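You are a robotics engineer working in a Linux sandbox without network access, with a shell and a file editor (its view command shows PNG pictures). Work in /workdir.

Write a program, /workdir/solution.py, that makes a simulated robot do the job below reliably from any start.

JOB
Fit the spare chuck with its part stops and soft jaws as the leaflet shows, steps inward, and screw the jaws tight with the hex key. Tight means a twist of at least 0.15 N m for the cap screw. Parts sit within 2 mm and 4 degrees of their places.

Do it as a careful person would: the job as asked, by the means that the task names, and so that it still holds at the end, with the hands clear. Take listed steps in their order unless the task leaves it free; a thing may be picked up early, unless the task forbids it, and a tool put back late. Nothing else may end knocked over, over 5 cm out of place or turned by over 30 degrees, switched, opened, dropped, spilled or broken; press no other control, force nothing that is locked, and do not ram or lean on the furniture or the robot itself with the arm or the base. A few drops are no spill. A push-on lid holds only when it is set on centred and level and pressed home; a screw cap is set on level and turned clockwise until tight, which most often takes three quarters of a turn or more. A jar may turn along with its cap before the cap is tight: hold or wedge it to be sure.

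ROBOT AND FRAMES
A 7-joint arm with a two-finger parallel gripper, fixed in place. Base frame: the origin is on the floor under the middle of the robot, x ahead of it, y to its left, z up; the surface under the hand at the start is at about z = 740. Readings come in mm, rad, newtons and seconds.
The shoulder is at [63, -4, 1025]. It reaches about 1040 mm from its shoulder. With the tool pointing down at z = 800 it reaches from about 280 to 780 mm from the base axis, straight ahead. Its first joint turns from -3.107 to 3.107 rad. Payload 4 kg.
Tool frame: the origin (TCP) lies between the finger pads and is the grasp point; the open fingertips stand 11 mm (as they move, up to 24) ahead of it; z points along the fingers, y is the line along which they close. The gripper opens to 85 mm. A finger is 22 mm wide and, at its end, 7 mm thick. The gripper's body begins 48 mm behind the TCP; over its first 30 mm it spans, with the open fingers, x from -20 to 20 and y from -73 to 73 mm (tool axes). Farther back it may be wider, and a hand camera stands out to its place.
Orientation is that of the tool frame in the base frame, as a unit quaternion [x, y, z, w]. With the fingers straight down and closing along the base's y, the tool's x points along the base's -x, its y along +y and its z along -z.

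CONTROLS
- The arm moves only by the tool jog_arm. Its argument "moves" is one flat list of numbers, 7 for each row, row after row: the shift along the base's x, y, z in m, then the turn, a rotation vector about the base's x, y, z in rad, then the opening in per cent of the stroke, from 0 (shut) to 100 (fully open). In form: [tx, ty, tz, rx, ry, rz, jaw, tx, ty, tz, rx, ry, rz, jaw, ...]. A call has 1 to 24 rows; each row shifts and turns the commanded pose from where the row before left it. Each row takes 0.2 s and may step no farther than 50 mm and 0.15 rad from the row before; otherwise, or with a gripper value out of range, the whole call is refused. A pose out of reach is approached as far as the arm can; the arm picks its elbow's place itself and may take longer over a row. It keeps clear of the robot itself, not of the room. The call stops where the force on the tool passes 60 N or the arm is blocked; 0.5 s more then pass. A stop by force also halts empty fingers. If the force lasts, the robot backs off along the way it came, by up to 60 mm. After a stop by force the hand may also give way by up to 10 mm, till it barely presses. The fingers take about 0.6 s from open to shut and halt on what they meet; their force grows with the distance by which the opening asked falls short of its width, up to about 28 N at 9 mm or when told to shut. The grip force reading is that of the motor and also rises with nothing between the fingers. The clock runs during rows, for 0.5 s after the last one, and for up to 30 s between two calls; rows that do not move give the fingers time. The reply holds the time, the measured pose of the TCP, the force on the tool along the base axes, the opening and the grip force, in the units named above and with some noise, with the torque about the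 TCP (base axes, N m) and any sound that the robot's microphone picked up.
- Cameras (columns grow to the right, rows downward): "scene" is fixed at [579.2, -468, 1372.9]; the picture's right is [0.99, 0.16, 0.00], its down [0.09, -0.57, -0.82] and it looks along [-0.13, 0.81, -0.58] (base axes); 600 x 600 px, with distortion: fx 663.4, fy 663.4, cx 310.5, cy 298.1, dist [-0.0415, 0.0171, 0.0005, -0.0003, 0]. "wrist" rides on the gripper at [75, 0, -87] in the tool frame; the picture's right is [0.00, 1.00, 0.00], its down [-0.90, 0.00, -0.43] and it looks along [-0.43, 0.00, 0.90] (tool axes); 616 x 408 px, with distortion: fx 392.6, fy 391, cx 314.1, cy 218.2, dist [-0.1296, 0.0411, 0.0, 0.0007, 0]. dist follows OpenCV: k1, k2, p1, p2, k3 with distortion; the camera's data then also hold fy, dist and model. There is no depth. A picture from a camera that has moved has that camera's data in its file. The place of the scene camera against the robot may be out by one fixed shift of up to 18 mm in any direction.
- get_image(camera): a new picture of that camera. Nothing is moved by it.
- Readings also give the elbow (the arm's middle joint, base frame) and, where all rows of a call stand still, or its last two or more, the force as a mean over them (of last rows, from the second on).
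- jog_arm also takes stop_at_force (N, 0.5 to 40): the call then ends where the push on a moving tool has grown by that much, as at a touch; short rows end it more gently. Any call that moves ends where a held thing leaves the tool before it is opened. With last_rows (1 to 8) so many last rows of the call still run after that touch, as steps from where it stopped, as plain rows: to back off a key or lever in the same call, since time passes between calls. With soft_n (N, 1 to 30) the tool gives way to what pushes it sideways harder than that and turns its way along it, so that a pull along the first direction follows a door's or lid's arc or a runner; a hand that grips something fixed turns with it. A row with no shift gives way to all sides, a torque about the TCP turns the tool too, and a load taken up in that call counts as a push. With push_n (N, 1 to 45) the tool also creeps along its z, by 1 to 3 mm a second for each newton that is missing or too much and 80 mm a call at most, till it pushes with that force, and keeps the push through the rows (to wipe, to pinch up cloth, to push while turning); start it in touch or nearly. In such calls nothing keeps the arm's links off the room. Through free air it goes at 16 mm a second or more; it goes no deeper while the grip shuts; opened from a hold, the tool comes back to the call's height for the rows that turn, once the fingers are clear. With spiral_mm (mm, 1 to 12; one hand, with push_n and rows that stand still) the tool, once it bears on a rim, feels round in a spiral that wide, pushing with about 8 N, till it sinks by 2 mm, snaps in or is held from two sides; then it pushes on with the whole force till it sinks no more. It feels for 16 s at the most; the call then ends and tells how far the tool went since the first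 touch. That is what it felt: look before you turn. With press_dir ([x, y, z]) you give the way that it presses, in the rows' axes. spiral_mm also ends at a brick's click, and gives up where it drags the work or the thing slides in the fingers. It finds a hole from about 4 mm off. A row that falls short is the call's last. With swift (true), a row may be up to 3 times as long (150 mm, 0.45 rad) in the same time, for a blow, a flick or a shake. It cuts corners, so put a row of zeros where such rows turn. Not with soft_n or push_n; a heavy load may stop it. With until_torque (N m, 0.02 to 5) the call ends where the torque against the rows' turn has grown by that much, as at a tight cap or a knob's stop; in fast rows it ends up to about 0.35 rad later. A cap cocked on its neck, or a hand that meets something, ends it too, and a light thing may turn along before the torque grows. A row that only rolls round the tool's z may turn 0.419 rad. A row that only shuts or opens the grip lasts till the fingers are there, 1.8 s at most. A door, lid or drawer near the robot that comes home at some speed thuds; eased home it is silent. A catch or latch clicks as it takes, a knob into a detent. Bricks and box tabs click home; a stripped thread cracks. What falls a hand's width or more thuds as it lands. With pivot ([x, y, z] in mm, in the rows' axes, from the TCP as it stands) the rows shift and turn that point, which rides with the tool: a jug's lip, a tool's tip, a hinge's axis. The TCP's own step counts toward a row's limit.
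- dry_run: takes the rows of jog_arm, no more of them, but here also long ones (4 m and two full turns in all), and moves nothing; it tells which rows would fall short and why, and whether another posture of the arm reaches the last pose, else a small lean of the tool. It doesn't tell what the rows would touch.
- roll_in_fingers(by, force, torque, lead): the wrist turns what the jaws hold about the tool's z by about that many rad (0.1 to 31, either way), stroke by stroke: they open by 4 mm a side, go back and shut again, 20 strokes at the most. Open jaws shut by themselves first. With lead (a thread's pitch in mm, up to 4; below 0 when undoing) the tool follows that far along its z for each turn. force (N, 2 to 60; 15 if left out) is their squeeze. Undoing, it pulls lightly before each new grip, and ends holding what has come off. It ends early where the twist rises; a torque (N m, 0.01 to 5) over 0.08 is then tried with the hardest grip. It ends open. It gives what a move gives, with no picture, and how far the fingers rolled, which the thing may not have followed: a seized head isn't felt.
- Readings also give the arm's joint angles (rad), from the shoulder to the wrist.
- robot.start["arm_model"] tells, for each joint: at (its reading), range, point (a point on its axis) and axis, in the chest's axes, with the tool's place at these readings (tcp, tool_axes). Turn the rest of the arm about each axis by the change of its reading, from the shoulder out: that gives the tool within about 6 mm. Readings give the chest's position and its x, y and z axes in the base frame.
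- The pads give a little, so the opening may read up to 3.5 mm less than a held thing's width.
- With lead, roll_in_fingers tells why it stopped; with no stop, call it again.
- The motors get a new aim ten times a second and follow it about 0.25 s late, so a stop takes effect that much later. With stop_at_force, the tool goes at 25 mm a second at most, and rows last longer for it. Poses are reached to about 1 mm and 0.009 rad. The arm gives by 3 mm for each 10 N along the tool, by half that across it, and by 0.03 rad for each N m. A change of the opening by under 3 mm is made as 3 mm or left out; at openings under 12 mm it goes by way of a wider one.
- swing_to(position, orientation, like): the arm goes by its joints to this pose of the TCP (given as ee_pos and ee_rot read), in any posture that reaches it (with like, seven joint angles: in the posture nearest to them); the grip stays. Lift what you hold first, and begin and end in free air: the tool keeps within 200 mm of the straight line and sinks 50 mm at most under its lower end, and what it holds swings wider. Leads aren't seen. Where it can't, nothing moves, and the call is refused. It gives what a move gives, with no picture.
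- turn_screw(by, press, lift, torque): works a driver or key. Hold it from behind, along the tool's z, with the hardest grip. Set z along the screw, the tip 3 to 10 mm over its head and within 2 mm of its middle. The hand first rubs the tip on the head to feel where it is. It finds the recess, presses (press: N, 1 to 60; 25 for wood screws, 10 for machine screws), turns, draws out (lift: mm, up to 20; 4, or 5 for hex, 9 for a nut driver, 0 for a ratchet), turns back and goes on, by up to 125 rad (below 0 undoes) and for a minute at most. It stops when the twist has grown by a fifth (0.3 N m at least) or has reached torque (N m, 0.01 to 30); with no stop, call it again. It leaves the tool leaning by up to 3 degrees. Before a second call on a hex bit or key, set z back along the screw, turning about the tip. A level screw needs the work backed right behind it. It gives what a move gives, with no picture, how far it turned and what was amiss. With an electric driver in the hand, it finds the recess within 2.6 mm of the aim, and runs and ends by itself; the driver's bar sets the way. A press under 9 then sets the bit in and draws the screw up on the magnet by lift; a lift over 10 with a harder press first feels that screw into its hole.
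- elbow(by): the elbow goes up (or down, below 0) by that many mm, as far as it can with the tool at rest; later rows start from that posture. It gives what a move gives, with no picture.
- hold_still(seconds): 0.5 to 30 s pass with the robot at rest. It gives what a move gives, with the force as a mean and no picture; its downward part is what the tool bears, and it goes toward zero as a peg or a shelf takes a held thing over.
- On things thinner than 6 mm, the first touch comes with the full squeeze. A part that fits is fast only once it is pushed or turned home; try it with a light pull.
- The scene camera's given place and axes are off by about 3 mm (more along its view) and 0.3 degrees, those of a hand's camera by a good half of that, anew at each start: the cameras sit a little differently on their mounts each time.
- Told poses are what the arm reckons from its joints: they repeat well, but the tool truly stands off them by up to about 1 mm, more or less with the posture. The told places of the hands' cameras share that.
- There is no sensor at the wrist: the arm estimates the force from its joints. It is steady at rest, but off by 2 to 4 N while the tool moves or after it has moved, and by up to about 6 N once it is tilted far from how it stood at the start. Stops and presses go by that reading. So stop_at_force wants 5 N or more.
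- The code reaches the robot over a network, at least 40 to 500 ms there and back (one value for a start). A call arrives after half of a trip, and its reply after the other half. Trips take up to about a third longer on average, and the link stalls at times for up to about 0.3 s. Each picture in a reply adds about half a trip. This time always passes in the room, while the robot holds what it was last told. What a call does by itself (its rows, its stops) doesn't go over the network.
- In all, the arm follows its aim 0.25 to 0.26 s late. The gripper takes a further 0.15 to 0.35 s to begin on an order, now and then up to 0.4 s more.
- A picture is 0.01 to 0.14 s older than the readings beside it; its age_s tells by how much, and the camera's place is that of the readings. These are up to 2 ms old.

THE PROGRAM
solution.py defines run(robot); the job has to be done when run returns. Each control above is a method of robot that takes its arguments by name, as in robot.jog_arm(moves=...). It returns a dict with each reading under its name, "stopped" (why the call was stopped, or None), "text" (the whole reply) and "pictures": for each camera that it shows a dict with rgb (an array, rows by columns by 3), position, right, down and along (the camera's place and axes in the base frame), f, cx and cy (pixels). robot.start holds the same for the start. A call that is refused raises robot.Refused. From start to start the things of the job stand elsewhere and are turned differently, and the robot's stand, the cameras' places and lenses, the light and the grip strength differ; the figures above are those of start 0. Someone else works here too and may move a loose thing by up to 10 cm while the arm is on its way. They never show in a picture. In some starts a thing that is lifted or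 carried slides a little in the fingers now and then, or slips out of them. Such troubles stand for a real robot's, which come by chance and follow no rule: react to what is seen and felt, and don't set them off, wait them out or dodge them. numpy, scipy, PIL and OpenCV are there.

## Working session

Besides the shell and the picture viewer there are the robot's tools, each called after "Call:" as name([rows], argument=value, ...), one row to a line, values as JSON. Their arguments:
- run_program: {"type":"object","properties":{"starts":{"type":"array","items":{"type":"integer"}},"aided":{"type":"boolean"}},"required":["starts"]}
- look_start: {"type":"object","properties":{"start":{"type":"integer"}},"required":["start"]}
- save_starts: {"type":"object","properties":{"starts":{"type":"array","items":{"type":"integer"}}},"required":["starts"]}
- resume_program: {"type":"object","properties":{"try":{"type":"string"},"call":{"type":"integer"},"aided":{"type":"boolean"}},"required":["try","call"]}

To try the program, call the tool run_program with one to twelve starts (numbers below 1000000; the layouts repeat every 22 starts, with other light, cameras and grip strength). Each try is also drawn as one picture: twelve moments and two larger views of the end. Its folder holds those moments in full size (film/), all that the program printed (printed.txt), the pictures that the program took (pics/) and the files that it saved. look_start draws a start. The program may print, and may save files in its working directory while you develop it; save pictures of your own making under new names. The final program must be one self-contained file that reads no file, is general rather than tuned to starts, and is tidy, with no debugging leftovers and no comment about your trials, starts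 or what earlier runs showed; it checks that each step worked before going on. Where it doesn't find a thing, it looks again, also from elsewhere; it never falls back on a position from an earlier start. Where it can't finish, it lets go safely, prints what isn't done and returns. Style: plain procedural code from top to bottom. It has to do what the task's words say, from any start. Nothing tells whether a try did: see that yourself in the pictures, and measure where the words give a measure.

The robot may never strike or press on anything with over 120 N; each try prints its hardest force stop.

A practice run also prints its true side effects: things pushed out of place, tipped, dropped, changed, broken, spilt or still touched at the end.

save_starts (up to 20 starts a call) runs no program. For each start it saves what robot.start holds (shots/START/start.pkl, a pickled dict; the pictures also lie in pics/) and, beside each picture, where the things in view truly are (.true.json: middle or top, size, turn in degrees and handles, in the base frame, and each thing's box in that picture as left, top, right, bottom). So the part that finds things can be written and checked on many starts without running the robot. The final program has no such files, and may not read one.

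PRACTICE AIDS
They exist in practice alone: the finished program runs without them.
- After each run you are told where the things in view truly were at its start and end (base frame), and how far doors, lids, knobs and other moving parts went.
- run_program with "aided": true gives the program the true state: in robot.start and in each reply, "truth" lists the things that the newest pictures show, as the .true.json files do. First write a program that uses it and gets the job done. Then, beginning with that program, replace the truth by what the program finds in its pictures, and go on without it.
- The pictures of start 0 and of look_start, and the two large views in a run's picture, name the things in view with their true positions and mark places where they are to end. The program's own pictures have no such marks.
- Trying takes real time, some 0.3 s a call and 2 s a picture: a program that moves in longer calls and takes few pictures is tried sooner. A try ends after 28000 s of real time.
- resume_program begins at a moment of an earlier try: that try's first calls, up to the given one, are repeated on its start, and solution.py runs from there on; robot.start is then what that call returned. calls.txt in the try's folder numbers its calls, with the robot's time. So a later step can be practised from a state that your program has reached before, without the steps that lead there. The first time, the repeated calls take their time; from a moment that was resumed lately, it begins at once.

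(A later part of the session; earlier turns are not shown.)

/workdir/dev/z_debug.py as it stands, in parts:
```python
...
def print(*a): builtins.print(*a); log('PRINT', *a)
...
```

```bash
cd /workdir; cp tmp/final_v1.py solution.py; grep -n "" runs/036_start103/printed.txt | head -90 | cut -c1-140; awk '{print}' runs/033_start103/calls.txt | sed -n '520,1001p' | awk '{printf "%s:%s:%s ", $1,$2,substr($4,1,1)} END {print ""}'
```

```text
1:trouble: the key slipped
2:screw [301. 662. 840.] before [([300.0, 662.0, 819.0], -113.0, [797.0, 840.0])]
3:trouble: the key met no screw
4:screw [301. 662. 840.] before [([300.0, 662.0, 819.0], -113.0, [797.0, 840.0])]
5:   step 0 height -1.0 twist -0.07 [([300.0, 662.0, 819.0], -114.0, [797.0, 840.0])]
6:   step 1 height -1.0 twist -0.01 
7:   step 2 height -1.0 twist -0.01 
8:   step 3 height -1.0 twist 0.0 
9:   step 4 height -1.0 twist 0.02 
10:   step 5 height -1.0 twist -0.07 [([300.0, 662.0, 819.0], -124.0, [797.0, 840.0])]
11:   step 6 height -1.0 twist -0.07 [([300.0, 662.0, 819.0], -126.0, [797.0, 840.0])]
12:   step 7 height -1.0 twist -0.19 [([300.0, 662.0, 819.0], -128.0, [797.0, 840.0])]
13:   step 8 height -1.0 twist -0.08 [([300.0, 662.0, 819.0], -130.0, [797.0, 840.0])]
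14:   step 9 height -1.0 twist -0.08 [([300.0, 662.0, 819.0], -132.0, [797.0, 840.0])]
15:   step 10 height -1.0 twist -0.08 [([300.0, 662.0, 819.0], -134.0, [797.0, 840.0])]
16:   step 11 height -1.0 twist -0.1 [([300.0, 662.0, 819.0], -135.0, [797.0, 840.0])]
17:   step 12 height -1.0 twist -0.15 [([300.0, 662.0, 819.0], -137.0, [797.0, 840.0])]
18:   step 13 height -1.0 twist -0.17 [([300.0, 662.0, 819.0], -139.0, [797.0, 840.0])]
19:   step 14 height -1.0 twist -0.23 [([300.0, 662.0, 819.0], -142.0, [797.0, 840.0])]
20:   step 15 height -1.0 twist -0.25 [([300.0, 662.0, 819.0], -143.0, [797.0, 840.0])]
21:   step 16 height -1.0 twist -0.22 [([300.0, 662.0, 819.0], -145.0, [797.0, 840.0])]
22:   step 17 height -1.0 twist -0.22 [([300.0, 662.0, 819.0], -147.0, [797.0, 840.0])]
23:   step 18 height -1.0 twist -0.27 [([300.0, 662.0, 818.0], -149.0, [797.0, 840.0])]
24:   step 19 height -1.0 twist -0.28 [([300.0, 662.0, 818.0], -150.0, [797.0, 840.0])]
25:   step 20 height -1.0 twist -0.24 [([300.0, 662.0, 818.0], -152.0, [797.0, 840.0])]
26:   step 21 height -1.0 twist -0.32 [([300.0, 662.0, 818.0], -154.0, [797.0, 840.0])]
27:   step 22 height -1.0 twist -0.32 [([300.0, 662.0, 818.0], -155.0, [797.0, 840.0])]
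28:   step 23 height -1.0 twist -0.25 [([300.0, 662.0, 818.0], -156.0, [797.0, 840.0])]
29:   step 24 height -1.0 twist -0.29 [([300.0, 662.0, 818.0], -157.0, [797.0, 840.0])]
30:   step 25 height -1.0 twist -0.26 [([300.0, 662.0, 818.0], -158.0, [797.0, 840.0])]
31:   step 26 height -1.0 twist -0.3 [([300.0, 662.0, 818.0], -158.0, [797.0, 840.0])]
32:   step 27 height -1.0 twist -0.23 [([300.0, 662.0, 818.0], -158.0, [797.0, 840.0])]
33:   step 28 height -1.0 twist -0.13 [([300.0, 662.0, 818.0], -158.0, [797.0, 840.0])]
34:   step 29 height -1.0 twist -0.1 [([300.0, 662.0, 818.0], -158.0, [797.0, 840.0])]
35:   step 30 height -1.0 twist -0.22 [([300.0, 662.0, 818.0], -158.0, [797.0, 840.0])]
36:   step 31 height -1.0 twist -0.15 [([300.0, 662.0, 818.0], -158.0, [797.0, 840.0])]
37:   step 32 height -1.0 twist -0.15 [([300.0, 662.0, 818.0], -158.0, [797.0, 840.0])]
38:   step 33 height -1.0 twist -0.14 [([300.0, 662.0, 818.0], -158.0, [797.0, 840.0])]
39:   step 34 height -1.0 twist -0.19 [([300.0, 662.0, 818.0], -158.0, [797.0, 840.0])]
40:   step 35 height -1.0 twist -0.17 [([300.0, 662.0, 818.0], -159.0, [797.0, 840.0])]
41:   step 36 height -1.0 twist -0.2 [([300.0, 662.0, 818.0], -161.0, [797.0, 840.0])]
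42:   step 37 height -1.0 twist -0.17 [([300.0, 662.0, 818.0], -164.0, [797.0, 840.0])]
43:   step 38 height -1.0 twist -0.09 [([300.0, 662.0, 818.0], -166.0, [797.0, 840.0])]
44:   step 39 height -1.0 twist -0.05 
45:   step 40 height -1.0 twist -0.1 [([300.0, 662.0, 818.0], -170.0, [797.0, 840.0])]
46:   step 41 height -1.0 twist 0.01 
47:   step 42 height -1.0 twist 0.01 
48:   step 43 height -1.0 twist 0.1 [([300.0, 662.0, 818.0], -176.0, [797.0, 840.0])]
49:   step 44 height -1.0 twist 0.23 [([300.0, 662.0, 818.0], -178.0, [797.0, 840.0])]
50:   step 45 height -1.0 twist 0.18 [([300.0, 662.0, 818.0], -179.0, [797.0, 840.0])]
51:   step 46 height -1.0 twist 0.27 [([300.0, 662.0, 818.0], 178.0, [797.0, 840.0])]
52:   step 47 height -1.0 twist 0.32 [([300.0, 662.0, 818.0], 176.0, [797.0, 840.0])]
53:   step 48 height -1.0 twist 0.44 [([300.0, 662.0, 818.0], 174.0, [797.0, 840.0])]
54:screw [301. 662. 840.] after [([300.0, 662.0, 818.0], 174.0, [797.0, 840.0])]
55:screw [255. 584. 840.] before [([255.0, 584.0, 818.0], -106.0, [797.0, 840.0])]
56:   step 0 height -1.2 twist 0.0 [([255.0, 584.0, 818.0], -106.0, [797.0, 840.0])]
57:   step 1 height -1.2 twist 0.09 [([255.0, 584.0, 818.0], -106.0, [797.0, 840.0])]
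58:   step 2 height -1.2 twist 0.04 
59:   step 3 height -1.2 twist -0.11 [([255.0, 584.0, 818.0], -106.0, [797.0, 840.0])]
60:   step 4 height -1.2 twist -0.1 [([255.0, 584.0, 818.0], -106.0, [797.0, 840.0])]
61:   step 5 height -1.2 twist -0.09 [([255.0, 584.0, 818.0], -106.0, [797.0, 840.0])]
62:   step 6 height -1.2 twist 0.02 
63:   step 7 height -1.2 twist -0.02 
64:   step 8 height -1.2 twist -0.1 [([255.0, 584.0, 818.0], -106.0, [797.0, 840.0])]
65:   step 9 height -1.2 twist 0.03 
66:   step 10 height -1.2 twist 0.06 [([255.0, 584.0, 818.0], -106.0, [797.0, 840.0])]
67:   step 11 height -1.2 twist 0.08 [([255.0, 584.0, 818.0], -106.0, [797.0, 840.0])]
68:   step 12 height -1.2 twist 0.1 [([255.0, 584.0, 818.0], -106.0, [797.0, 840.0])]
69:   step 13 height -1.2 twist 0.14 [([255.0, 584.0, 818.0], -106.0, [797.0, 840.0])]
70:   step 14 height -1.2 twist 0.74 [([255.0, 584.0, 818.0], -106.0, [797.0, 840.0])]
71:screw [255. 584. 840.] after [([255.0, 584.0, 818.0], -106.0, [797.0, 840.0])]
72:screw [346. 584. 840.] before [([345.0, 584.0, 818.0], -136.0, [797.0, 840.0])]
73:   step 0 height -1.2 twist 0.02 [([345.0, 584.0, 818.0], -136.0, [797.0, 840.0])]
74:   step 1 height -1.2 twist 0.01 
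75:   step 2 height -1.2 twist -0.01 
76:   step 3 height -1.2 twist -0.14 [([345.0, 584.0, 818.0], -136.0, [797.0, 840.0])]
77:   step 4 height -1.2 twist -0.13 [([345.0, 584.0, 818.0], -136.0, [797.0, 840.0])]
78:   step 5 height -1.2 twist -0.11 [([345.0, 584.0, 818.0], -136.0, [797.0, 840.0])]
79:   step 6 height -1.2 twist -0.07 [([345.0, 584.0, 818.0], -136.0, [797.0, 840.0])]
80:   step 7 height -1.2 twist -0.02 
81:   step 8 height -1.2 twist -0.08 [([345.0, 584.0, 818.0], -136.0, [797.0, 840.0])]
82:   step 9 height -1.2 twist -0.12 [([345.0, 584.0, 818.0], -136.0, [797.0, 840.0])]
83:   step 10 height -1.2 twist -0.19 [([345.0, 584.0, 818.0], -136.0, [797.0, 840.0])]
84:   step 11 height -1.2 twist -0.12 [([345.0, 584.0, 818.0], -136.0, [797.0, 840.0])]
85:   step 12 height -1.2 twist -0.03 
86:   step 13 height -1.2 twist -0.07 [([345.0, 584.0, 818.0], -136.0, [797.0, 840.0])]
87:   step 14 height -1.2 twist -0.07 [([345.0, 584.0, 818.0], -136.0, [797.0, 840.0])]
88:   step 15 height -1.2 twist -0.08 [([345.0, 584.0, 818.0], -136.0, [797.0, 840.0])]
89:   step 16 height -1.2 twist -0.09 [([345.0, 584.0, 818.0], -136.0, [797.0, 840.0])]
90:   step 17 height -1.2 twist -0.11 [([345.0, 584.0, 818.0], -136.0, [797.0, 840.0])]
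520:911.7:j 521:914.5:s 522:915.7:h 523:915.9:g 524:919.2:j 525:920.4:h 526:920.6:g 527:923.1:j 528:924.4:j 529:927.0:j 530:928.2:s 531:932.1:s 532:933.3:s 533:934.5:h 534:934.7:g 535:936.0:j 536:937.5:j 537:940.7:j 538:942.0:j 539:943.9:j 540:945.4:j 541:946.7:h 542:946.9:g 543:948.8:j 544:952.9:s 545:954.1:h 546:954.3:g 547:957.6:j 548:958.8:h 549:959.1:g 550:961.5:j 551:963.4:j 552:965.5:j 553:966.8:s 554:974.8:s 555:976.1:s 556:977.3:h 557:977.5:g 558:979.0:j 559:981.0:j 560:986.8:j 561:991.1:j 562:993.3:j 563:999.1:j 564:1000.3:j 565:1001.5:j 566:1002.8:h 567:1003.0:g 568:1004.5:j 569:1006.4:j 570:1012.4:j 571:1015.9:j 572:1018.0:j 573:1024.1:j 574:1025.2:j 575:1026.3:j 576:1027.5:h 577:1027.8:g 578:1029.2:j 579:1031.5:j 580:1037.5:j 581:1041.0:j 582:1043.3:j 583:1049.3:j 584:1050.4:j 585:1051.5:j 586:1052.8:h 587:1053.0:g 588:1054.5:j 589:1056.8:j 590:1062.5:j 591:1066.8:j 592:1069.2:j 593:1075.3:j 594:1076.5:j 595:1077.6:j 596:1078.8:h 597:1079.0:g 598:1080.5:j 599:1082.8:j 600:1088.5:j 601:1093.3:j 602:1095.4:j 603:1101.5:j 604:1102.7:j 605:1103.8:j 606:1105.0:h 607:1105.2:g 608:1106.7:j 609:1109.1:j 610:1114.9:j 611:1118.8:j 612:1120.9:j 613:1126.9:j 614:1128.0:j 615:1129.1:j 616:1130.4:h 617:1130.6:g 618:1132.1:j 619:1134.0:j 620:1139.8:j 621:1143.3:j 622:1145.4:j 623:1151.3:j 624:1152.5:j 625:1153.6:j 626:1154.8:h 627:1155.0:g 628:1156.5:j 629:1158.5:j 630:1162.4:j 631:1163.5:j 632:1164.7:j 633:1165.8:j 634:1166.9:j 635:1168.0:j 636:1169.2:j 637:1170.3:j 638:1171.4:j 639:1172.5:j 640:1173.6:j 641:1175.9:j 642:1177.0:j 643:1178.8:j 644:1181.6:j 645:1184.9:s 646:1186.2:j 647:1190.4:j 648:1192.3:j 649:1202.5:s 650:1203.8:h 651:1204.0:g 652:1211.2:s 653:1212.4:h 654:1212.6:g 655:1219.8:s 656:1221.0:h 657:1221.2:g 658:1241.8:s 659:1243.0:h 660:1243.3:g 661:1251.0:s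 662:1252.2:h 663:1252.5:g 664:1256.1:s 665:1257.3:h 666:1257.6:g 667:1261.2:s 668:1262.4:h 669:1262.7:g 670:1270.3:s 671:1271.5:h 672:1271.7:g 673:1278.9:j 674:1286.8:s 675:1294.6:s 676:1295.8:h 677:1296.1:g 678:1299.3:j 679:1300.6:h 680:1300.8:g 681:1303.0:j 682:1304.6:j 683:1306.7:j 684:1308.0:s 685:1310.8:s 686:1313.5:s 687:1316.3:s 688:1319.0:s 689:1321.7:s 690:1324.5:s 691:1325.7:s 692:1326.9:h 693:1327.1:g 694:1328.4:j 695:1329.9:j 696:1333.0:j 697:1334.4:j 698:1336.1:j 699:1337.6:j 700:1338.9:h 701:1339.1:g 702:1341.0:j 703:1345.2:s 704:1346.4:h 705:1346.6:g 706:1349.9:j 707:1351.1:h 708:1351.3:g 709:1353.8:j 710:1355.7:j 711:1357.8:j 712:1359.2:s 713:1367.0:s 714:1368.2:s 715:1369.5:h 716:1369.7:g 717:1371.2:j 718:1373.2:j 719:1379.8:j 720:1385.4:j 721:1387.5:j 722:1392.9:j 723:1394.0:j 724:1395.2:j 725:1396.4:h 726:1396.6:g 727:1398.1:j 728:1400.0:j 729:1406.6:j 730:1410.1:j 731:1412.2:j 732:1417.9:j 733:1419.0:j 734:1420.1:j 735:1421.3:h 736:1421.6:g 737:1422.9:j 738:1424.9:j 739:1430.7:j 740:1434.2:j 741:1436.3:j 742:1442.0:j 743:1443.1:j 744:1444.2:j 745:1445.5:h 746:1445.7:g 747:1447.2:j 748:1449.1:j 749:1455.7:j 750:1459.2:j 751:1461.3:j 752:1467.0:j 753:1468.1:j 754:1469.2:j 755:1470.4:h 756:1470.7:g 757:1472.1:j 758:1474.1:j 759:1479.8:j 760:1483.3:j 761:1485.6:j 762:1491.4:j 763:1492.5:j 764:1493.6:j 765:1494.8:h 766:1495.1:g 767:1496.6:j 768:1498.1:j 769:1503.9:j 770:1507.4:j 771:1509.3:j 772:1515.1:j 773:1516.2:j 774:1517.3:j 775:1518.5:h 776:1518.8:g 777:1522.8:j 778:1525.4:s 779:1533.0:s 780:1534.2:s 781:1535.5:h 782:1535.7:g 783:1537.0:j 784:1538.5:j 785:1541.6:j 786:1542.9:j 787:1544.7:j 788:1546.2:j 789:1547.4:h 790:1547.6:g 791:1548.7:j 792:1552.2:j 793:1558.8:s 794:1560.0:h 795:1560.3:g 796:1566.5:s 797:1567.7:h 798:1567.9:g 799:1574.0:s 800:1575.2:h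 801:1575.5:g 802:1576.9:j 803:1582.3:s 804:1583.6:h 805:1583.8:g 806:1587.1:j 807:1588.3:h 808:1588.5:g 809:1591.0:j 810:1593.0:j 811:1595.1:j 812:1596.4:s 813:1604.2:s 814:1605.4:s 815:1606.6:h 816:1606.8:g 817:1608.5:j 818:1610.6:j 819:1616.4:j 820:1620.3:j 821:1622.4:j 822:1627.8:j 823:1628.9:j 824:1630.0:j 825:1631.3:h 826:1631.5:g 827:1633.0:j 828:1634.9:j 829:1640.6:j 830:1642.0:j 831:1643.2:j 832:1644.3:j 833:1645.4:j 834:1646.5:j 835:1648.0:j 836:1650.1:j 837:1651.2:j 838:1652.3:j 839:1664.0:s 840:1665.2:h 841:1665.4:g 842:1667.1:j 843:1669.1:j 844:1675.3:j 845:1678.7:j 846:1680.8:j 847:1686.4:j 848:1687.5:j 849:1688.7:j 850:1689.9:h 851:1690.1:g 852:1691.9:j 853:1694.4:j 854:1700.2:j 855:1703.6:j 856:1706.0:j 857:1712.0:j 858:1713.1:j 859:1714.2:j 860:1715.5:h 861:1715.7:g 862:1717.2:j 863:1719.6:j 864:1725.4:j 865:1731.0:j 866:1733.3:j 867:1739.1:j 868:1740.2:j 869:1741.4:j 870:1742.6:h 871:1742.8:g 872:1746.8:j 873:1754.6:s 874:1755.8:h 875:1756.0:g 876:1757.3:j 877:1758.8:j 878:1762.0:j 879:1763.3:j 880:1765.0:j 881:1766.5:j 882:1767.8:h 883:1768.0:g 884:1769.1:j 885:1772.6:j 886:1779.2:s 887:1780.4:h 888:1780.6:g 889:1786.8:s 890:1788.0:h 891:1788.2:g 892:1794.4:s 893:1795.6:h 894:1795.8:g 895:1797.2:j 896:1802.7:s 897:1803.9:h 898:1804.1:g 899:1807.4:j 900:1808.6:h 901:1808.8:g 902:1811.3:j 903:1813.2:j 904:1815.3:j 905:1816.5:s 906:1824.3:s 907:1825.6:s 908:1826.8:h 909:1827.0:g 910:1828.5:j 911:1830.7:j 912:1836.5:j 913:1839.9:j 914:1842.0:j 915:1847.6:j 916:1848.8:j 917:1849.9:j 918:1851.1:h 919:1851.3:g 920:1852.8:j 921:1854.9:j 922:1860.7:j 923:1864.1:j 924:1866.2:j 925:1872.0:j 926:1873.2:j 927:1874.3:j 928:1875.5:h 929:1875.7:g 930:1877.2:j 931:1879.2:j 932:1885.5:j 933:1889.3:j 934:1891.5:j 935:1897.3:j 936:1898.4:j 937:1899.7:j 938:1900.9:h 939:1901.1:g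 940:1903.0:j 941:1905.1:j 942:1910.9:j 943:1915.0:j 944:1917.1:j 945:1922.9:j 946:1924.0:j 947:1925.1:j 948:1926.3:h 949:1926.6:g 950:1928.0:j 951:1930.1:j 952:1936.9:j 953:1938.1:j 954:1939.2:j 955:1940.4:j 956:1942.5:j 957:1943.6:j 958:1944.7:j 959:1950.3:s 960:1952.6:s 961:1954.6:s 962:1955.8:h 963:1956.0:g 964:1957.3:j 965:1958.8:j 966:1961.9:j 967:1963.2:j 968:1965.2:j 969:1966.7:j 970:1967.9:h 971:1968.1:g 972:1970.0:j 973:1971.2:s 974:1978.3:s 975:1979.5:s 976:1980.8:h 977:1981.0:g 978:1984.3:j 979:1985.5:h 980:1985.7:g 981:1988.2:j 982:1989.5:j 983:1991.7:j 984:1992.8:s 985:1995.9:s 986:1998.9:s 987:2001.9:s 988:2004.9:s 989:2006.1:s 990:2007.3:h 991:2007.6:g 992:2008.8:j 993:2010.4:j 994:2015.1:j 995:2016.4:j 996:2018.3:j 997:2019.9:j 998:2021.1:h 999:2021.3:g 1000:2026.3:s 1001:2028.2:j 
```

```bash
cd /workdir; grep -h "twists" runs/02[6-9]_*/log.txt runs/03[01]_*/log.txt | sed 's/np.float64//g' | head -120 | cut -c1-150
cat > solution.py <<'E'
import numpy as np
def run(robot):
    s = robot.start
    print(s['text'])
    r = robot.hold_still(seconds=0.5)
    print(r['text'])
    for cam in ('wrist', 'scene'):
        r = robot.get_image(camera=cam)
        print([(u['name'], u['centre'], u['yaw'], u['tilt']) for u in r['truth'] if u['name'] in ('hex key', 'cap screw')])
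E
```

```text
  twists [-0.07, 0.04, 0.59, 0.79] -0.2
  twists [-0.17, -0.02, -0.06, -0.07, 0.1, -0.03, 0.06, 0.1, 0.3, 0.17, 0.2, -0.04, 0.11, 0.16, 0.07] 0.1
  twists [-0.03, -0.06, -0.21, -0.17, 0.03, -0.04, -0.06, -0.05, -0.05, -0.15, 0.04, 0.1, -0.05, -0.05, 0.03] 0.01
  twists [0.1, 0.6, 0.67, 0.67, 0.74, 0.89] 0.03
  twists [0.06, 0.46, 0.45, 0.58, 0.69, 0.71, 0.64, 0.71, 0.88] 0.0
  twists [0.12, 0.34, 0.22, 0.2, 0.41, 0.43, 0.55, 0.61, 0.68, 0.84] 0.12
  twists [0.06, 0.45, 0.4, 0.51, 0.57, 0.72, 0.76, 0.69, 0.77] 0.16
  twists [0.12, 0.5, 0.56, 0.63, 0.73, 0.77, 0.85] 0.08
  twists [0.06, 0.18, 0.27, 0.33, 0.42, 0.49, 0.46, 0.43, 0.53, 0.62, 0.69, 0.75, 0.89] 0.06
  twists [0.14, 0.44, 0.57, 0.67, 0.72, 0.82, 0.85] 0.04
  twists [-0.05, 0.3, 0.41, 0.46, 0.54, 0.61, 0.68] 0.03
  twists [-0.21, 0.29, 0.28, 0.31, 0.35, 0.55] -0.04
  twists [-0.16, 0.25, 0.34, 0.43, 0.47, 0.46, 0.57] -0.06
  twists [-0.16, 0.26, 0.29, 0.34, 0.43, 0.51, 0.54] -0.1
  twists [0.04, 0.52, 0.77] 0.06
  twists [0.0, 0.48, 0.55, 0.67, 0.71] 0.02
  twists [0.1, 0.22, 0.38, 0.38, 0.49, 0.51, 0.63, 0.7, 0.72, 0.8] 0.05
  twists [-0.02, 0.06, 0.03, -0.06, -0.01, 0.02, 0.03, 0.14, 0.1, 0.08, 0.14, 0.03, 0.04, 0.04, 0.0] -0.08
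  twists [0.1, 0.51, 0.5, 0.63, 0.65, 0.77, 0.79, 0.75, 0.85] 0.02
  twists [-0.12, 0.38, 0.43, 0.48, 0.51, 0.73] 0.01
  twists [-0.01, 0.55, 0.55, 0.61, 0.69, 0.76] 0.07
  twists [-0.1, 0.13, 0.69] 0.1
  twists [0.05, 0.8] -0.02
  twists [-0.03, 0.5, 0.32, 0.5, 0.62, 0.7] -0.08
  twists [0.11, 0.62, 0.66, 0.74, 0.76, 0.84] 0.04
  twists [-0.05, 0.04, 0.56, 0.7] 0.01
  twists [0.16, 0.65, 0.66, 0.68, 0.8, 0.76, 0.81, 0.9] 0.03
  twists [-0.03, 0.47, 0.49, 0.39, 0.52, 0.71] -0.08
  twists [-0.07, 0.22, 0.39, 0.28, 0.37, 0.29, 0.35, 0.39, 0.74] -0.13
  twists [0.13, 0.48, 0.59, 0.78, 0.87] -0.12
  twists [0.02, 0.52, 0.59, 0.68, 0.73] 0.11
  twists [0.09, 0.19, 0.86] -0.03
  twists [0.03, 0.03, 0.41, 0.33, 0.5, 0.52, 0.62, 0.68, 0.72, 0.76] -0.03
  twists [-0.06, 0.26, 0.3, 0.4, 0.5, 0.57, 0.66] -0.06
  twists [-0.03, 0.26, 0.41, 0.39, 0.5, 0.48, 0.52, 0.6, 0.65, 0.72] 0.03
  twists [-0.01, 0.38, 0.51, 0.61, 0.69, 0.76] -0.03
  twists [0.01, 0.39, 0.55, 0.54, 0.5, 0.67, 0.74] -0.06
  twists [0.06, 0.42, 0.57, 0.57, 0.51, 0.62, 0.65, 0.85] 0.09
  twists [0.04, 0.71, 0.66, 0.73, 0.84] 0.15
  twists [-0.02, -0.08, 0.27, 0.29, 0.33, 0.41, 0.35, 0.37, 0.64, 0.67, 0.58, 0.72] -0.14
  twists [-0.15, 0.18, 0.2, 0.21, 0.3, 0.39, 0.45, 0.55] -0.06
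  twists [-0.23, -0.13, 0.36, 0.47, 0.47, 0.59] -0.11
  twists [0.06, -0.07, 0.1, 0.68, 0.68, 0.72, 0.85] 0.0
  twists [0.09, 0.31, 0.63, 0.61, 0.61, 0.76, 0.84] 0.08
  twists [-0.03, 0.4, 0.4, 0.47, 0.48, 0.63, 0.6, 0.55, 0.81] -0.02
  twists [0.24, 0.23, 0.83, 0.83, 0.9, 0.87, 1.04] 0.17
  twists [0.12, 0.1, 0.66, 0.73, 0.72, 0.78, 0.89] 0.06
  twists [0.12, 0.54, 0.6, 0.58, 0.67, 0.73, 0.87] -0.05
  twists [-0.11, 0.09, 0.37, 0.48, 0.43, 0.61] -0.06
  twists [0.04, 0.08, 0.1, 0.4, 0.53, 0.57, 0.46, 0.57, 0.66, 0.69, 0.86] -0.06
  twists [0.03, 0.0, 0.4, 0.34, 0.54, 0.59, 0.73, 0.87] 0.05
  twists [0.28, 0.88, 0.96, 0.92, 0.94, 1.01] 0.38
  twists [0.43, 0.69, 0.72, 0.72, 0.79, 0.86, 0.92, 0.89, 0.91, 1.03, 0.98, 1.21] 0.28
  twists [0.47, 0.33, 0.33, 0.39, 0.41, 0.33, 0.33, 0.36, 0.32, 0.25, 0.35, 0.3, 0.25, 0.21, 0.12] 0.19
  twists [0.27, 0.89, 0.95, 0.98] 0.25
  twists [-0.3, -0.26, 0.05, 0.3, 0.14, 0.22, 0.25, 0.51] -0.24
  twists [-0.2, -0.11, 0.41, 0.26, 0.13, 0.43, 0.54] -0.28
  twists [-0.17, 0.2, 0.2, 0.22, 0.2, 0.32, 0.48, 0.53] -0.21
  twists [-0.01, 0.16, 0.22, 0.37, 0.39, 0.54, 0.52, 0.65, 0.74] -0.24
  twists [-0.18, 0.04, 0.53] -0.09
  twists [-0.07, -0.05, 0.37, 0.34, 0.4, 0.57, 0.6, 0.52, 0.61, 0.6, 0.67] -0.16
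  twists [0.11, 0.65, 0.73, 0.64, 0.75, 0.87] 0.14
  twists [0.06, 0.49, 0.66, 0.82] 0.0
  twists [0.19, 0.55, 0.52, 0.53, 0.68, 0.71, 0.83, 0.79, 0.9] 0.01
  twists [-0.11, 0.42, 0.49, 0.62] -0.09
  twists [-0.12, 0.33, 0.56, 0.61] -0.07
  twists [-0.25, 0.31, 0.58] -0.18
  twists [-0.02, -0.05, 0.1, 0.63, 0.7] -0.01
  twists [-0.08, 0.06, 0.28, 0.35, 0.45, 0.57, 0.64] 0.06
  twists [0.11, 0.11, 0.57, 0.59, 0.66, 0.69, 0.79, 0.87] 0.06
  twists [0.07, 0.5, 0.66, 0.64, 0.55, 0.75, 0.87] -0.08
  twists [0.13, 0.43, 0.37, 0.5, 0.69, 0.61, 0.67, 0.74, 0.87] 0.1
  twists [0.11, 0.23, 0.57, 0.79, 0.83] 0.13
  twists [0.07, 0.19, 0.71, 0.68, 0.79] -0.01
  twists [0.03, 0.11, 0.85] 0.04
  twists [0.09, 0.08, 0.7, 0.67, 0.82] -0.03
  twists [-0.09, 0.39, 0.53, 0.65] -0.05
  twists [-0.06, 0.44, 0.66] -0.07
  twists [-0.02, 0.22, 0.62, 0.64, 0.67, 0.79] 0.05
  twists [0.06, 0.23, 0.56, 0.64, 0.67, 0.77] 0.05
  twists [0.01, 0.34, 0.67, 0.71, 0.78] 0.16
  twists [0.1, 0.5, 0.64, 0.7, 0.79, 0.83] 0.12
  twists [0.03, 0.37, 0.45, 0.44, 0.53, 0.65, 0.71, 0.75] 0.04
  twists [-0.01, 0.27, 0.6, 0.66, 0.66, 0.64, 0.79] 0.01
  twists [0.01, 0.09, 0.56, 0.48, 0.56, 0.64, 0.78] 0.11
```

Call:
resume_program(try="033_start103", call=639, aided=true)

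```text
start 103: the program ran to its end; ended at 1175 s after 3 calls; force stops 0; side effects: ck key is still touched; picture: runs/037_start103/film.png
truly, at the start (base frame, mm): part stop middle [282.0, 744.0, 760.0], turned -21.0 degrees; soft jaw middle [-19.0, 591.0, 755.0], turned 104.0 degrees; part stop middle [149.0, 615.0, 760.0], turned 100.0 degrees; soft jaw middle [310.0, 437.0, 755.0], turned -105.0 degrees; part stop middle [144.0, 569.0, 760.0], turned 114.0 degrees; soft jaw middle [22.0, 710.0, 755.0], turned 109.0 degrees; cap screw middle [382.0, 473.0, 745.0], turned -89.0 degrees; cap screw middle [477.0, 465.0, 745.0], turned -130.0 degrees; cap screw middle [310.0, 511.0, 745.0], turned -124.0 degrees; stop block middle [50.0, 520.0, 751.0], turned 0.0 degrees
truly, at the end (base frame, mm): part stop middle [330.0, 628.0, 808.0], turned 24.0 degrees; soft jaw middle [346.0, 584.0, 822.0], turned -30.0 degrees; part stop middle [300.0, 575.0, 808.0], turned -171.0 degrees; soft jaw middle [255.0, 583.0, 822.0], turned -150.0 degrees; part stop middle [270.0, 628.0, 808.0], turned 115.0 degrees; soft jaw middle [300.0, 663.0, 822.0], turned 90.0 degrees; cap screw middle [345.0, 584.0, 826.0], turned -105.0 degrees; cap screw middle [255.0, 584.0, 826.0], turned -62.0 degrees; cap screw middle [300.0, 662.0, 818.0], turned 159.0 degrees; hex key middle [299.0, 660.0, 883.0], turned 4.0 degrees; key block middle [500.0, 628.0, 763.0], turned -3.0 degrees; leaflet middle [345.0, 899.0, 873.0], turned 1.0 degrees; stop block middle [50.0, 520.0, 751.0], turned 0.0 degrees; screw block middle [550.0, 520.0, 753.0], turned 0.0 degrees
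t: 1172.5
ee_pos: [299.4, 658.9, 910.5]
ee_rot: [0.689, 0.725, 0.006, 0.011]
force: [1.7, 6.1, -2.3]
torque: [0.42, -0.54, 0.61]
gripper_width: 69.9
grip_force: 26.9
joint angles: [1.159, 1.206, -0.621, 0.293, 0.606, 1.691, 0.295]
elbow: [223.3, 355.9, 1178.0]
joints allow a turn about the tool's z of: [3.316, -2.793]
chest position: [0.0, 0.2, 1024.9]
chest axes: [[1.0, 0.0, -0.0001], [0.0, 1.0, -0.0003], [0.0001, 0.0003, 1.0]]
t: 1173.7
ee_pos: [299.4, 658.9, 910.5]
ee_rot: [0.689, 0.724, 0.007, 0.011]
force: [1.7, 6.0, -2.4]
mean force: [1.7, 5.95, -2.25]
torque: [0.45, -0.54, 0.57]
gripper_width: 69.9
grip_force: 26.6
joint angles: [1.159, 1.206, -0.621, 0.295, 0.606, 1.691, 0.293]
elbow: [223.1, 355.9, 1179.0]
chest position: [0.0, 0.2, 1024.9]
chest axes: [[1.0, 0.0, -0.0001], [0.0, 1.0, -0.0003], [0.0001, 0.0003, 1.0]]
[('cap screw', [345.0, 584.0, 826.0], -105.0, 0), ('cap screw', [255.0, 584.0, 826.0], -62.0, 0), ('cap screw', [300.0, 662.0, 818.0], 159.0, 0), ('hex key', [299.0, 660.0, 883.0], 4.0, 2)]
[('cap screw', [345.0, 584.0, 826.0], -105.0, 0), ('cap screw', [255.0, 584.0, 826.0], -62.0, 0), ('cap screw', [300.0, 662.0, 818.0], 159.0, 0), ('hex key', [299.0, 660.0, 883.0], 4.0, 2)]
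```

Call:
resume_program(try="033_start103", call=641, aided=true)

```text
start 103: the program ran to its end; ended at 1178 s after 3 calls; force stops 0; side effects: ck key is still touched; picture: runs/038_start103/film.png
truly, at the start (base frame, mm): part stop middle [282.0, 744.0, 760.0], turned -21.0 degrees; soft jaw middle [-19.0, 591.0, 755.0], turned 104.0 degrees; part stop middle [149.0, 615.0, 760.0], turned 100.0 degrees; soft jaw middle [310.0, 437.0, 755.0], turned -105.0 degrees; part stop middle [144.0, 569.0, 760.0], turned 114.0 degrees; soft jaw middle [22.0, 710.0, 755.0], turned 109.0 degrees; cap screw middle [382.0, 473.0, 745.0], turned -89.0 degrees; cap screw middle [477.0, 465.0, 745.0], turned -130.0 degrees; cap screw middle [310.0, 511.0, 745.0], turned -124.0 degrees; stop block middle [50.0, 520.0, 751.0], turned 0.0 degrees
truly, at the end (base frame, mm): part stop middle [330.0, 628.0, 808.0], turned 24.0 degrees; soft jaw middle [346.0, 584.0, 822.0], turned -30.0 degrees; part stop middle [300.0, 575.0, 808.0], turned -171.0 degrees; soft jaw middle [255.0, 583.0, 822.0], turned -150.0 degrees; part stop middle [270.0, 628.0, 808.0], turned 115.0 degrees; soft jaw middle [300.0, 663.0, 822.0], turned 90.0 degrees; cap screw middle [345.0, 584.0, 826.0], turned -105.0 degrees; cap screw middle [255.0, 584.0, 826.0], turned -62.0 degrees; cap screw middle [300.0, 662.0, 818.0], turned 159.0 degrees; hex key middle [299.0, 659.0, 883.0], turned 6.0 degrees; key block middle [500.0, 628.0, 763.0], turned -3.0 degrees; leaflet middle [345.0, 899.0, 873.0], turned 1.0 degrees; stop block middle [50.0, 520.0, 751.0], turned 0.0 degrees; screw block middle [550.0, 520.0, 753.0], turned 0.0 degrees
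t: 1175.9
ee_pos: [299.6, 656.0, 910.7]
ee_rot: [0.672, 0.741, 0.0, 0.012]
force: [3.3, 6.5, -12.4]
torque: [0.42, -0.18, -0.01]
gripper_width: 69.5
grip_force: 26.7
joint angles: [1.161, 1.213, -0.621, 0.276, 0.604, 1.712, 0.351]
elbow: [222.3, 357.9, 1176.0]
joints allow a turn about the tool's z of: [3.491, -2.618]
chest position: [0.1, 0.3, 1024.9]
chest axes: [[1.0, 0.0, -0.0002], [0.0, 1.0, -0.0004], [0.0002, 0.0004, 1.0]]
t: 1177.1
ee_pos: [299.6, 655.8, 910.8]
ee_rot: [0.672, 0.741, 0.0, 0.012]
force: [3.1, 6.6, -13.0]
mean force: [3.1, 6.68, -12.95]
torque: [0.43, -0.14, 0.01]
gripper_width: 69.5
grip_force: 26.9
joint angles: [1.159, 1.211, -0.621, 0.279, 0.602, 1.71, 0.349]
elbow: [223.1, 357.1, 1176.9]
chest position: [0.1, 0.3, 1024.9]
chest axes: [[1.0, 0.0, -0.0002], [0.0, 1.0, -0.0004], [0.0002, 0.0004, 1.0]]
[('cap screw', [345.0, 584.0, 826.0], -105.0, 0), ('cap screw', [255.0, 584.0, 826.0], -62.0, 0), ('cap screw', [300.0, 662.0, 818.0], 159.0, 0), ('hex key', [299.0, 659.0, 883.0], 6.0, 4)]
[('cap screw', [345.0, 584.0, 826.0], -105.0, 0), ('cap screw', [255.0, 584.0, 826.0], -62.0, 0), ('cap screw', [300.0, 662.0, 818.0], 159.0, 0), ('hex key', [299.0, 659.0, 883.0], 6.0, 4)]
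```

Call:
resume_program(try="033_start103", call=643, aided=true)

```text
start 103: the program ran to its end; ended at 1181 s after 3 calls; force stops 0; side effects: ck key is still touched; picture: runs/039_start103/film.png
truly, at the start (base frame, mm): part stop middle [282.0, 744.0, 760.0], turned -21.0 degrees; soft jaw middle [-19.0, 591.0, 755.0], turned 104.0 degrees; part stop middle [149.0, 615.0, 760.0], turned 100.0 degrees; soft jaw middle [310.0, 437.0, 755.0], turned -105.0 degrees; part stop middle [144.0, 569.0, 760.0], turned 114.0 degrees; soft jaw middle [22.0, 710.0, 755.0], turned 109.0 degrees; cap screw middle [382.0, 473.0, 745.0], turned -89.0 degrees; cap screw middle [477.0, 465.0, 745.0], turned -130.0 degrees; cap screw middle [310.0, 511.0, 745.0], turned -124.0 degrees; stop block middle [50.0, 520.0, 751.0], turned 0.0 degrees
truly, at the end (base frame, mm): part stop middle [330.0, 628.0, 808.0], turned 24.0 degrees; soft jaw middle [346.0, 584.0, 822.0], turned -30.0 degrees; part stop middle [300.0, 575.0, 808.0], turned -171.0 degrees; soft jaw middle [255.0, 583.0, 822.0], turned -150.0 degrees; part stop middle [270.0, 628.0, 808.0], turned 115.0 degrees; soft jaw middle [300.0, 663.0, 822.0], turned 90.0 degrees; cap screw middle [345.0, 584.0, 826.0], turned -105.0 degrees; cap screw middle [255.0, 584.0, 826.0], turned -62.0 degrees; cap screw middle [300.0, 662.0, 818.0], turned 159.0 degrees; hex key middle [298.0, 657.0, 883.0], turned 7.0 degrees; key block middle [500.0, 628.0, 763.0], turned -3.0 degrees; leaflet middle [345.0, 899.0, 873.0], turned 1.0 degrees; stop block middle [50.0, 520.0, 751.0], turned 0.0 degrees; screw block middle [550.0, 520.0, 753.0], turned 0.0 degrees
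t: 1178.8
ee_pos: [298.2, 653.1, 911.1]
ee_rot: [0.666, 0.746, -0.004, 0.026]
force: [0.7, -0.3, -3.1]
torque: [0.31, 0.13, 0.08]
gripper_width: 69.9
grip_force: 26.9
joint angles: [1.187, 1.23, -0.592, 0.222, 0.604, 1.754, 0.38]
elbow: [214.3, 363.9, 1169.0]
joints allow a turn about the tool's z of: [3.491, -2.618]
chest position: [-0.1, -0.1, 1024.9]
chest axes: [[1.0, 0.0, 0.0], [0.0, 1.0, -0.0001], [0.0, 0.0001, 1.0]]
stops so far: 1
stopped in row 3: the arm was blocked; the commanded pose is now the measured one
t: 1180.0
ee_pos: [298.1, 653.1, 911.2]
ee_rot: [0.666, 0.746, -0.003, 0.026]
force: [0.3, -0.6, -3.3]
mean force: [0.45, -0.48, -3.21]
torque: [0.29, 0.18, 0.04]
gripper_width: 69.9
grip_force: 27.1
joint angles: [1.187, 1.229, -0.592, 0.225, 0.604, 1.754, 0.379]
elbow: [214.3, 363.9, 1169.0]
chest position: [-0.1, -0.0, 1024.9]
chest axes: [[1.0, 0.0, 0.0], [0.0, 1.0, -0.0001], [0.0, 0.0001, 1.0]]
stops so far: 1
[('cap screw', [345.0, 584.0, 826.0], -105.0, 0), ('cap screw', [255.0, 584.0, 826.0], -62.0, 0), ('cap screw', [300.0, 662.0, 818.0], 159.0, 0), ('hex key', [298.0, 657.0, 883.0], 7.0, 6)]
[('cap screw', [345.0, 584.0, 826.0], -105.0, 0), ('cap screw', [255.0, 584.0, 826.0], -62.0, 0), ('cap screw', [300.0, 662.0, 818.0], 159.0, 0), ('hex key', [298.0, 657.0, 883.0], 7.0, 6)]
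```

Call:
resume_program(try="033_start103", call=644, aided=true)

```text
start 103: the program ran to its end; ended at 1184 s after 3 calls; force stops 0; side effects: ck key is still touched; picture: runs/040_start103/film.png
truly, at the start (base frame, mm): part stop middle [282.0, 744.0, 760.0], turned -21.0 degrees; soft jaw middle [-19.0, 591.0, 755.0], turned 104.0 degrees; part stop middle [149.0, 615.0, 760.0], turned 100.0 degrees; soft jaw middle [310.0, 437.0, 755.0], turned -105.0 degrees; part stop middle [144.0, 569.0, 760.0], turned 114.0 degrees; soft jaw middle [22.0, 710.0, 755.0], turned 109.0 degrees; cap screw middle [382.0, 473.0, 745.0], turned -89.0 degrees; cap screw middle [477.0, 465.0, 745.0], turned -130.0 degrees; cap screw middle [310.0, 511.0, 745.0], turned -124.0 degrees; stop block middle [50.0, 520.0, 751.0], turned 0.0 degrees
truly, at the end (base frame, mm): part stop middle [330.0, 628.0, 808.0], turned 24.0 degrees; soft jaw middle [346.0, 584.0, 822.0], turned -30.0 degrees; part stop middle [300.0, 575.0, 808.0], turned -171.0 degrees; soft jaw middle [255.0, 583.0, 822.0], turned -150.0 degrees; part stop middle [270.0, 628.0, 808.0], turned 115.0 degrees; soft jaw middle [300.0, 663.0, 822.0], turned 90.0 degrees; cap screw middle [345.0, 584.0, 826.0], turned -105.0 degrees; cap screw middle [255.0, 584.0, 826.0], turned -62.0 degrees; cap screw middle [300.0, 662.0, 818.0], turned 159.0 degrees; hex key middle [298.0, 657.0, 883.0], turned 7.0 degrees; key block middle [500.0, 628.0, 763.0], turned -3.0 degrees; leaflet middle [345.0, 899.0, 873.0], turned 1.0 degrees; stop block middle [50.0, 520.0, 751.0], turned 0.0 degrees; screw block middle [550.0, 520.0, 753.0], turned 0.0 degrees
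t: 1181.6
ee_pos: [298.1, 651.9, 911.6]
ee_rot: [0.662, 0.749, -0.01, 0.035]
force: [-0.7, 0.1, -4.7]
torque: [0.09, 0.01, 0.03]
gripper_width: 69.9
grip_force: 26.9
joint angles: [1.232, 1.288, -0.56, 0.061, 0.609, 1.848, 0.443]
elbow: [200.3, 377.9, 1145.0]
out of reach, approached as far as the arm can: row 8 (row 8: joint 4 at its end (1 is at the shoulder); short by 5.0 mm and 0.0 rad)
joints allow a turn about the tool's z of: [3.491, -2.618]
chest position: [-0.1, -0.0, 1024.9]
chest axes: [[1.0, 0.0, 0.0], [0.0, 1.0, -0.0001], [0.0, 0.0001, 1.0]]
stops so far: 2
stopped in row 9: the arm was blocked; the commanded pose is now the measured one
t: 1182.9
ee_pos: [298.1, 651.9, 911.6]
ee_rot: [0.662, 0.749, -0.01, 0.035]
force: [-0.8, -0.3, -4.6]
mean force: [-0.8, -0.17, -4.88]
torque: [0.1, 0.03, 0.01]
gripper_width: 69.9
grip_force: 27.1
joint angles: [1.232, 1.288, -0.56, 0.061, 0.609, 1.848, 0.443]
elbow: [200.3, 377.9, 1145.0]
chest position: [-0.1, -0.0, 1024.9]
chest axes: [[1.0, 0.0, 0.0], [0.0, 1.0, -0.0001], [0.0, 0.0001, 1.0]]
stops so far: 2
[('cap screw', [345.0, 584.0, 826.0], -105.0, 0), ('cap screw', [255.0, 584.0, 826.0], -62.0, 0), ('cap screw', [300.0, 662.0, 818.0], 159.0, 0), ('hex key', [298.0, 657.0, 883.0], 7.0, 7)]
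[('cap screw', [345.0, 584.0, 826.0], -105.0, 0), ('cap screw', [255.0, 584.0, 826.0], -62.0, 0), ('cap screw', [300.0, 662.0, 818.0], 159.0, 0), ('hex key', [298.0, 657.0, 883.0], 7.0, 7)]
```

```bash
cd /workdir; cat > tmp/x_head.py <<'E'
import numpy as np
from scipy.spatial.transform import Rotation
np.set_printoptions(suppress=True, precision=3, linewidth=200)
def show(robot, tag, r, truth=False):
    R = Rotation.from_quat(r['ee_rot']).as_matrix()
    t = ''
    if truth:
        t = [(u['centre'], u['yaw'], u['tilt']) for u in robot.get_image(camera='wrist')['truth'] if u['name'] == 'hex key' or (u['name'] == 'cap screw' and u['centre'][1] > 650)]
    print(tag, r['ee_pos'], 'z', R[:, 2], 'yaw %.3f' % np.arctan2(R[1, 0], R[0, 0]), 'F', r['force'], 'T', r['torque'], 'q', r['joint angles'][1:6:2], r.get('stopped') or '', t)
E
cat tmp/x_head.py > solution.py; cat >> solution.py <<'E'
def run(robot):
    show(robot, 'start', robot.start, True)
    z = Rotation.from_quat(robot.start['ee_rot']).as_matrix()[:, 2]
    for k in range(10):
        r = robot.jog_arm(moves=list(-0.003 * z) + [0, 0, 0, 0])
        show(robot, k, r, k % 3 == 0)
E
```

```text
(no output)
```

Call:
resume_program(try="033_start103", call=640, aided=true)

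```text
start 103: the program ran to its end; ended at 1185 s after 15 calls; force stops 0; side effects: ck key is still touched; picture: runs/041_start103/film.png
truly, at the start (base frame, mm): part stop middle [282.0, 744.0, 760.0], turned -21.0 degrees; soft jaw middle [-19.0, 591.0, 755.0], turned 104.0 degrees; part stop middle [149.0, 615.0, 760.0], turned 100.0 degrees; soft jaw middle [310.0, 437.0, 755.0], turned -105.0 degrees; part stop middle [144.0, 569.0, 760.0], turned 114.0 degrees; soft jaw middle [22.0, 710.0, 755.0], turned 109.0 degrees; cap screw middle [382.0, 473.0, 745.0], turned -89.0 degrees; cap screw middle [477.0, 465.0, 745.0], turned -130.0 degrees; cap screw middle [310.0, 511.0, 745.0], turned -124.0 degrees; stop block middle [50.0, 520.0, 751.0], turned 0.0 degrees
truly, at the end (base frame, mm): part stop middle [330.0, 628.0, 808.0], turned 24.0 degrees; soft jaw middle [346.0, 584.0, 822.0], turned -30.0 degrees; part stop middle [300.0, 575.0, 808.0], turned -171.0 degrees; soft jaw middle [255.0, 583.0, 822.0], turned -150.0 degrees; part stop middle [270.0, 628.0, 808.0], turned 115.0 degrees; soft jaw middle [300.0, 663.0, 822.0], turned 90.0 degrees; cap screw middle [345.0, 584.0, 826.0], turned -105.0 degrees; cap screw middle [255.0, 584.0, 826.0], turned -62.0 degrees; cap screw middle [300.0, 662.0, 818.0], turned 159.0 degrees; hex key middle [298.0, 658.0, 912.0], turned 6.0 degrees; leaflet middle [345.0, 899.0, 873.0], turned 1.0 degrees; key block middle [500.0, 628.0, 763.0], turned -3.0 degrees; stop block middle [50.0, 520.0, 751.0], turned 0.0 degrees; screw block middle [550.0, 520.0, 753.0], turned 0.0 degrees
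start [300.0, 658.1, 910.4] z [ 0.018  0.005 -1.   ] yaw 1.660 F [0.3, 1.3, -2.0] T [0.39, -0.11, -0.22] q [1.189, 0.342, 1.66]  [([300.0, 662.0, 818.0], 159.0, 0), ([300.0, 660.0, 883.0], 6.0, 3)]
0 [299.8, 658.0, 910.5] z [ 0.021  0.005 -1.   ] yaw 1.660 F [0.9, 2.4, -4.7] T [0.42, -0.16, -0.21] q [1.185, 0.349, 1.656]  [([300.0, 662.0, 818.0], 159.0, 0), ([299.0, 660.0, 883.0], 6.0, 3)]
1 [299.8, 657.7, 910.8] z [ 0.02   0.004 -1.   ] yaw 1.661 F [1.1, 2.9, -7.3] T [0.49, -0.25, -0.14] q [1.189, 0.34, 1.663]  
2 [298.7, 656.1, 919.2] z [ 0.016 -0.001 -1.   ] yaw 1.661 F [-0.5, 0.7, -2.3] T [0.08, -0.17, -0.22] q [1.189, 0.307, 1.695]  
3 [298.5, 656.7, 922.2] z [ 0.016 -0.001 -1.   ] yaw 1.661 F [-0.4, -0.1, -2.6] T [0.23, -0.12, -0.12] q [1.192, 0.288, 1.709]  [([300.0, 662.0, 818.0], 159.0, 0), ([298.0, 658.0, 894.0], 6.0, 3)]
4 [298.3, 656.6, 925.1] z [ 0.015  0.002 -1.   ] yaw 1.661 F [0.1, -0.9, -2.1] T [0.38, 0.03, -0.1] q [1.194, 0.274, 1.717]  
5 [298.7, 656.7, 927.8] z [ 0.015  0.002 -1.   ] yaw 1.661 F [-0.4, -2.4, -1.7] T [0.57, -0.09, -0.08] q [1.196, 0.257, 1.73]  
6 [298.5, 656.5, 930.4] z [ 0.016 -0.001 -1.   ] yaw 1.661 F [-1.5, -1.9, -0.6] T [0.4, -0.2, -0.1] q [1.197, 0.239, 1.742]  [([300.0, 662.0, 818.0], 159.0, 0), ([298.0, 658.0, 903.0], 6.0, 3)]
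7 [298.2, 656.4, 933.8] z [ 0.017  0.001 -1.   ] yaw 1.661 F [-0.6, 1.1, -2.0] T [0.05, -0.08, -0.09] q [1.197, 0.229, 1.751]  
8 [297.9, 656.8, 937.4] z [ 0.015  0.002 -1.   ] yaw 1.661 F [-1.2, 0.4, -1.3] T [0.08, -0.22, -0.15] q [1.204, 0.192, 1.773]  
9 [298.5, 656.7, 939.8] z [ 0.016 -0.001 -1.   ] yaw 1.661 F [0.0, -1.2, -1.0] T [0.39, -0.09, -0.1] q [1.208, 0.175, 1.785]  [([300.0, 662.0, 818.0], 159.0, 0), ([298.0, 658.0, 912.0], 6.0, 3)]
```

```bash
cd /workdir; cat tmp/x_head.py > solution.py; cat >> solution.py <<'E'
def run(robot):
    show(robot, 'start', robot.start, True)
    out = np.array([240, 660, 0.]); out /= np.linalg.norm(out)
    tilt = np.cross([0, 0, 1.], out)       # tips the top outward
    for k in range(4):
        r = robot.jog_arm(moves=[0, 0, 0] + list(0.015 * tilt) + [0], pivot=[0, 3, -76])
        show(robot, k, r, True)
E
```

```text
(no output)
```

Call:
resume_program(try="033_start103", call=641, aided=true)

```text
start 103: the program ran to its end; ended at 1182 s after 9 calls; force stops 0; side effects: ck key is still touched; picture: runs/042_start103/film.png
truly, at the start (base frame, mm): part stop middle [282.0, 744.0, 760.0], turned -21.0 degrees; soft jaw middle [-19.0, 591.0, 755.0], turned 104.0 degrees; part stop middle [149.0, 615.0, 760.0], turned 100.0 degrees; soft jaw middle [310.0, 437.0, 755.0], turned -105.0 degrees; part stop middle [144.0, 569.0, 760.0], turned 114.0 degrees; soft jaw middle [22.0, 710.0, 755.0], turned 109.0 degrees; cap screw middle [382.0, 473.0, 745.0], turned -89.0 degrees; cap screw middle [477.0, 465.0, 745.0], turned -130.0 degrees; cap screw middle [310.0, 511.0, 745.0], turned -124.0 degrees; stop block middle [50.0, 520.0, 751.0], turned 0.0 degrees
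truly, at the end (base frame, mm): part stop middle [330.0, 628.0, 808.0], turned 24.0 degrees; soft jaw middle [346.0, 584.0, 822.0], turned -30.0 degrees; part stop middle [300.0, 575.0, 808.0], turned -171.0 degrees; soft jaw middle [255.0, 583.0, 822.0], turned -150.0 degrees; part stop middle [270.0, 628.0, 808.0], turned 115.0 degrees; soft jaw middle [300.0, 663.0, 822.0], turned 90.0 degrees; cap screw middle [345.0, 584.0, 826.0], turned -105.0 degrees; cap screw middle [255.0, 584.0, 826.0], turned -62.0 degrees; cap screw middle [300.0, 662.0, 818.0], turned 159.0 degrees; hex key middle [300.0, 658.0, 883.0], turned 6.0 degrees; key block middle [500.0, 628.0, 763.0], turned -3.0 degrees; leaflet middle [345.0, 899.0, 873.0], turned 1.0 degrees; stop block middle [50.0, 520.0, 751.0], turned 0.0 degrees; screw block middle [550.0, 520.0, 753.0], turned 0.0 degrees
start [299.6, 656.0, 910.7] z [ 0.018 -0.016 -1.   ] yaw 1.668 F [3.3, 6.5, -12.4] T [0.42, -0.18, -0.01] q [1.213, 0.276, 1.712]  [([300.0, 662.0, 818.0], 159.0, 0), ([299.0, 659.0, 883.0], 6.0, 4)]
0 [299.9, 656.0, 910.9] z [ 0.012 -0.035 -0.999] yaw 1.667 F [2.7, 6.7, -13.7] T [0.22, -0.21, -0.01] q [1.262, 0.136, 1.794]  [([300.0, 662.0, 818.0], 159.0, 0), ([300.0, 659.0, 883.0], 6.0, 4)]
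1 [299.9, 655.7, 911.0] z [ 0.012 -0.035 -0.999] yaw 1.670 F [4.4, 6.6, -12.6] T [0.36, -0.04, -0.01] q [1.262, 0.138, 1.794]  [([300.0, 662.0, 818.0], 159.0, 0), ([300.0, 659.0, 883.0], 6.0, 4)]
2 [300.0, 655.6, 911.1] z [ 0.012 -0.035 -0.999] yaw 1.670 F [4.2, 6.2, -12.6] T [0.35, -0.05, -0.03] q [1.262, 0.138, 1.794]  [([300.0, 662.0, 818.0], 159.0, 0), ([300.0, 659.0, 883.0], 6.0, 4)]
3 [300.0, 655.5, 911.2] z [ 0.012 -0.035 -0.999] yaw 1.670 F [4.3, 6.0, -12.5] T [0.36, -0.02, -0.05] q [1.262, 0.138, 1.794]  [([300.0, 662.0, 818.0], 159.0, 0), ([300.0, 659.0, 883.0], 6.0, 4)]
```

```bash
cd /workdir; cat tmp/x_head.py > solution.py; cat >> solution.py <<'E'
def run(robot):
    show(robot, 'start', robot.start, True)
    r = robot.jog_arm(moves=[0.0001, 0.0003, -0.004, 0, 0, 0, 0] * 4); show(robot, 'down16', r, True)
    r = robot.jog_arm(moves=[0.0001, 0.0003, -0.004, 0, 0, 0, 0] * 2); show(robot, 'down24', r, True)
    r = robot.jog_arm(moves=[0, 0, 0, 0, 0, 0, 92]); show(robot, 'open', r, True)
    r = robot.jog_arm(moves=[0, 0, 0, 0, 0, 0, 0]); show(robot, 'shut', r, True)
    r = robot.jog_arm(moves=[-0.0001, -0.0003, 0.004, 0, 0, 0, 0] * 6); show(robot, 'up', r, True)
E
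```

```text
(no output)
```

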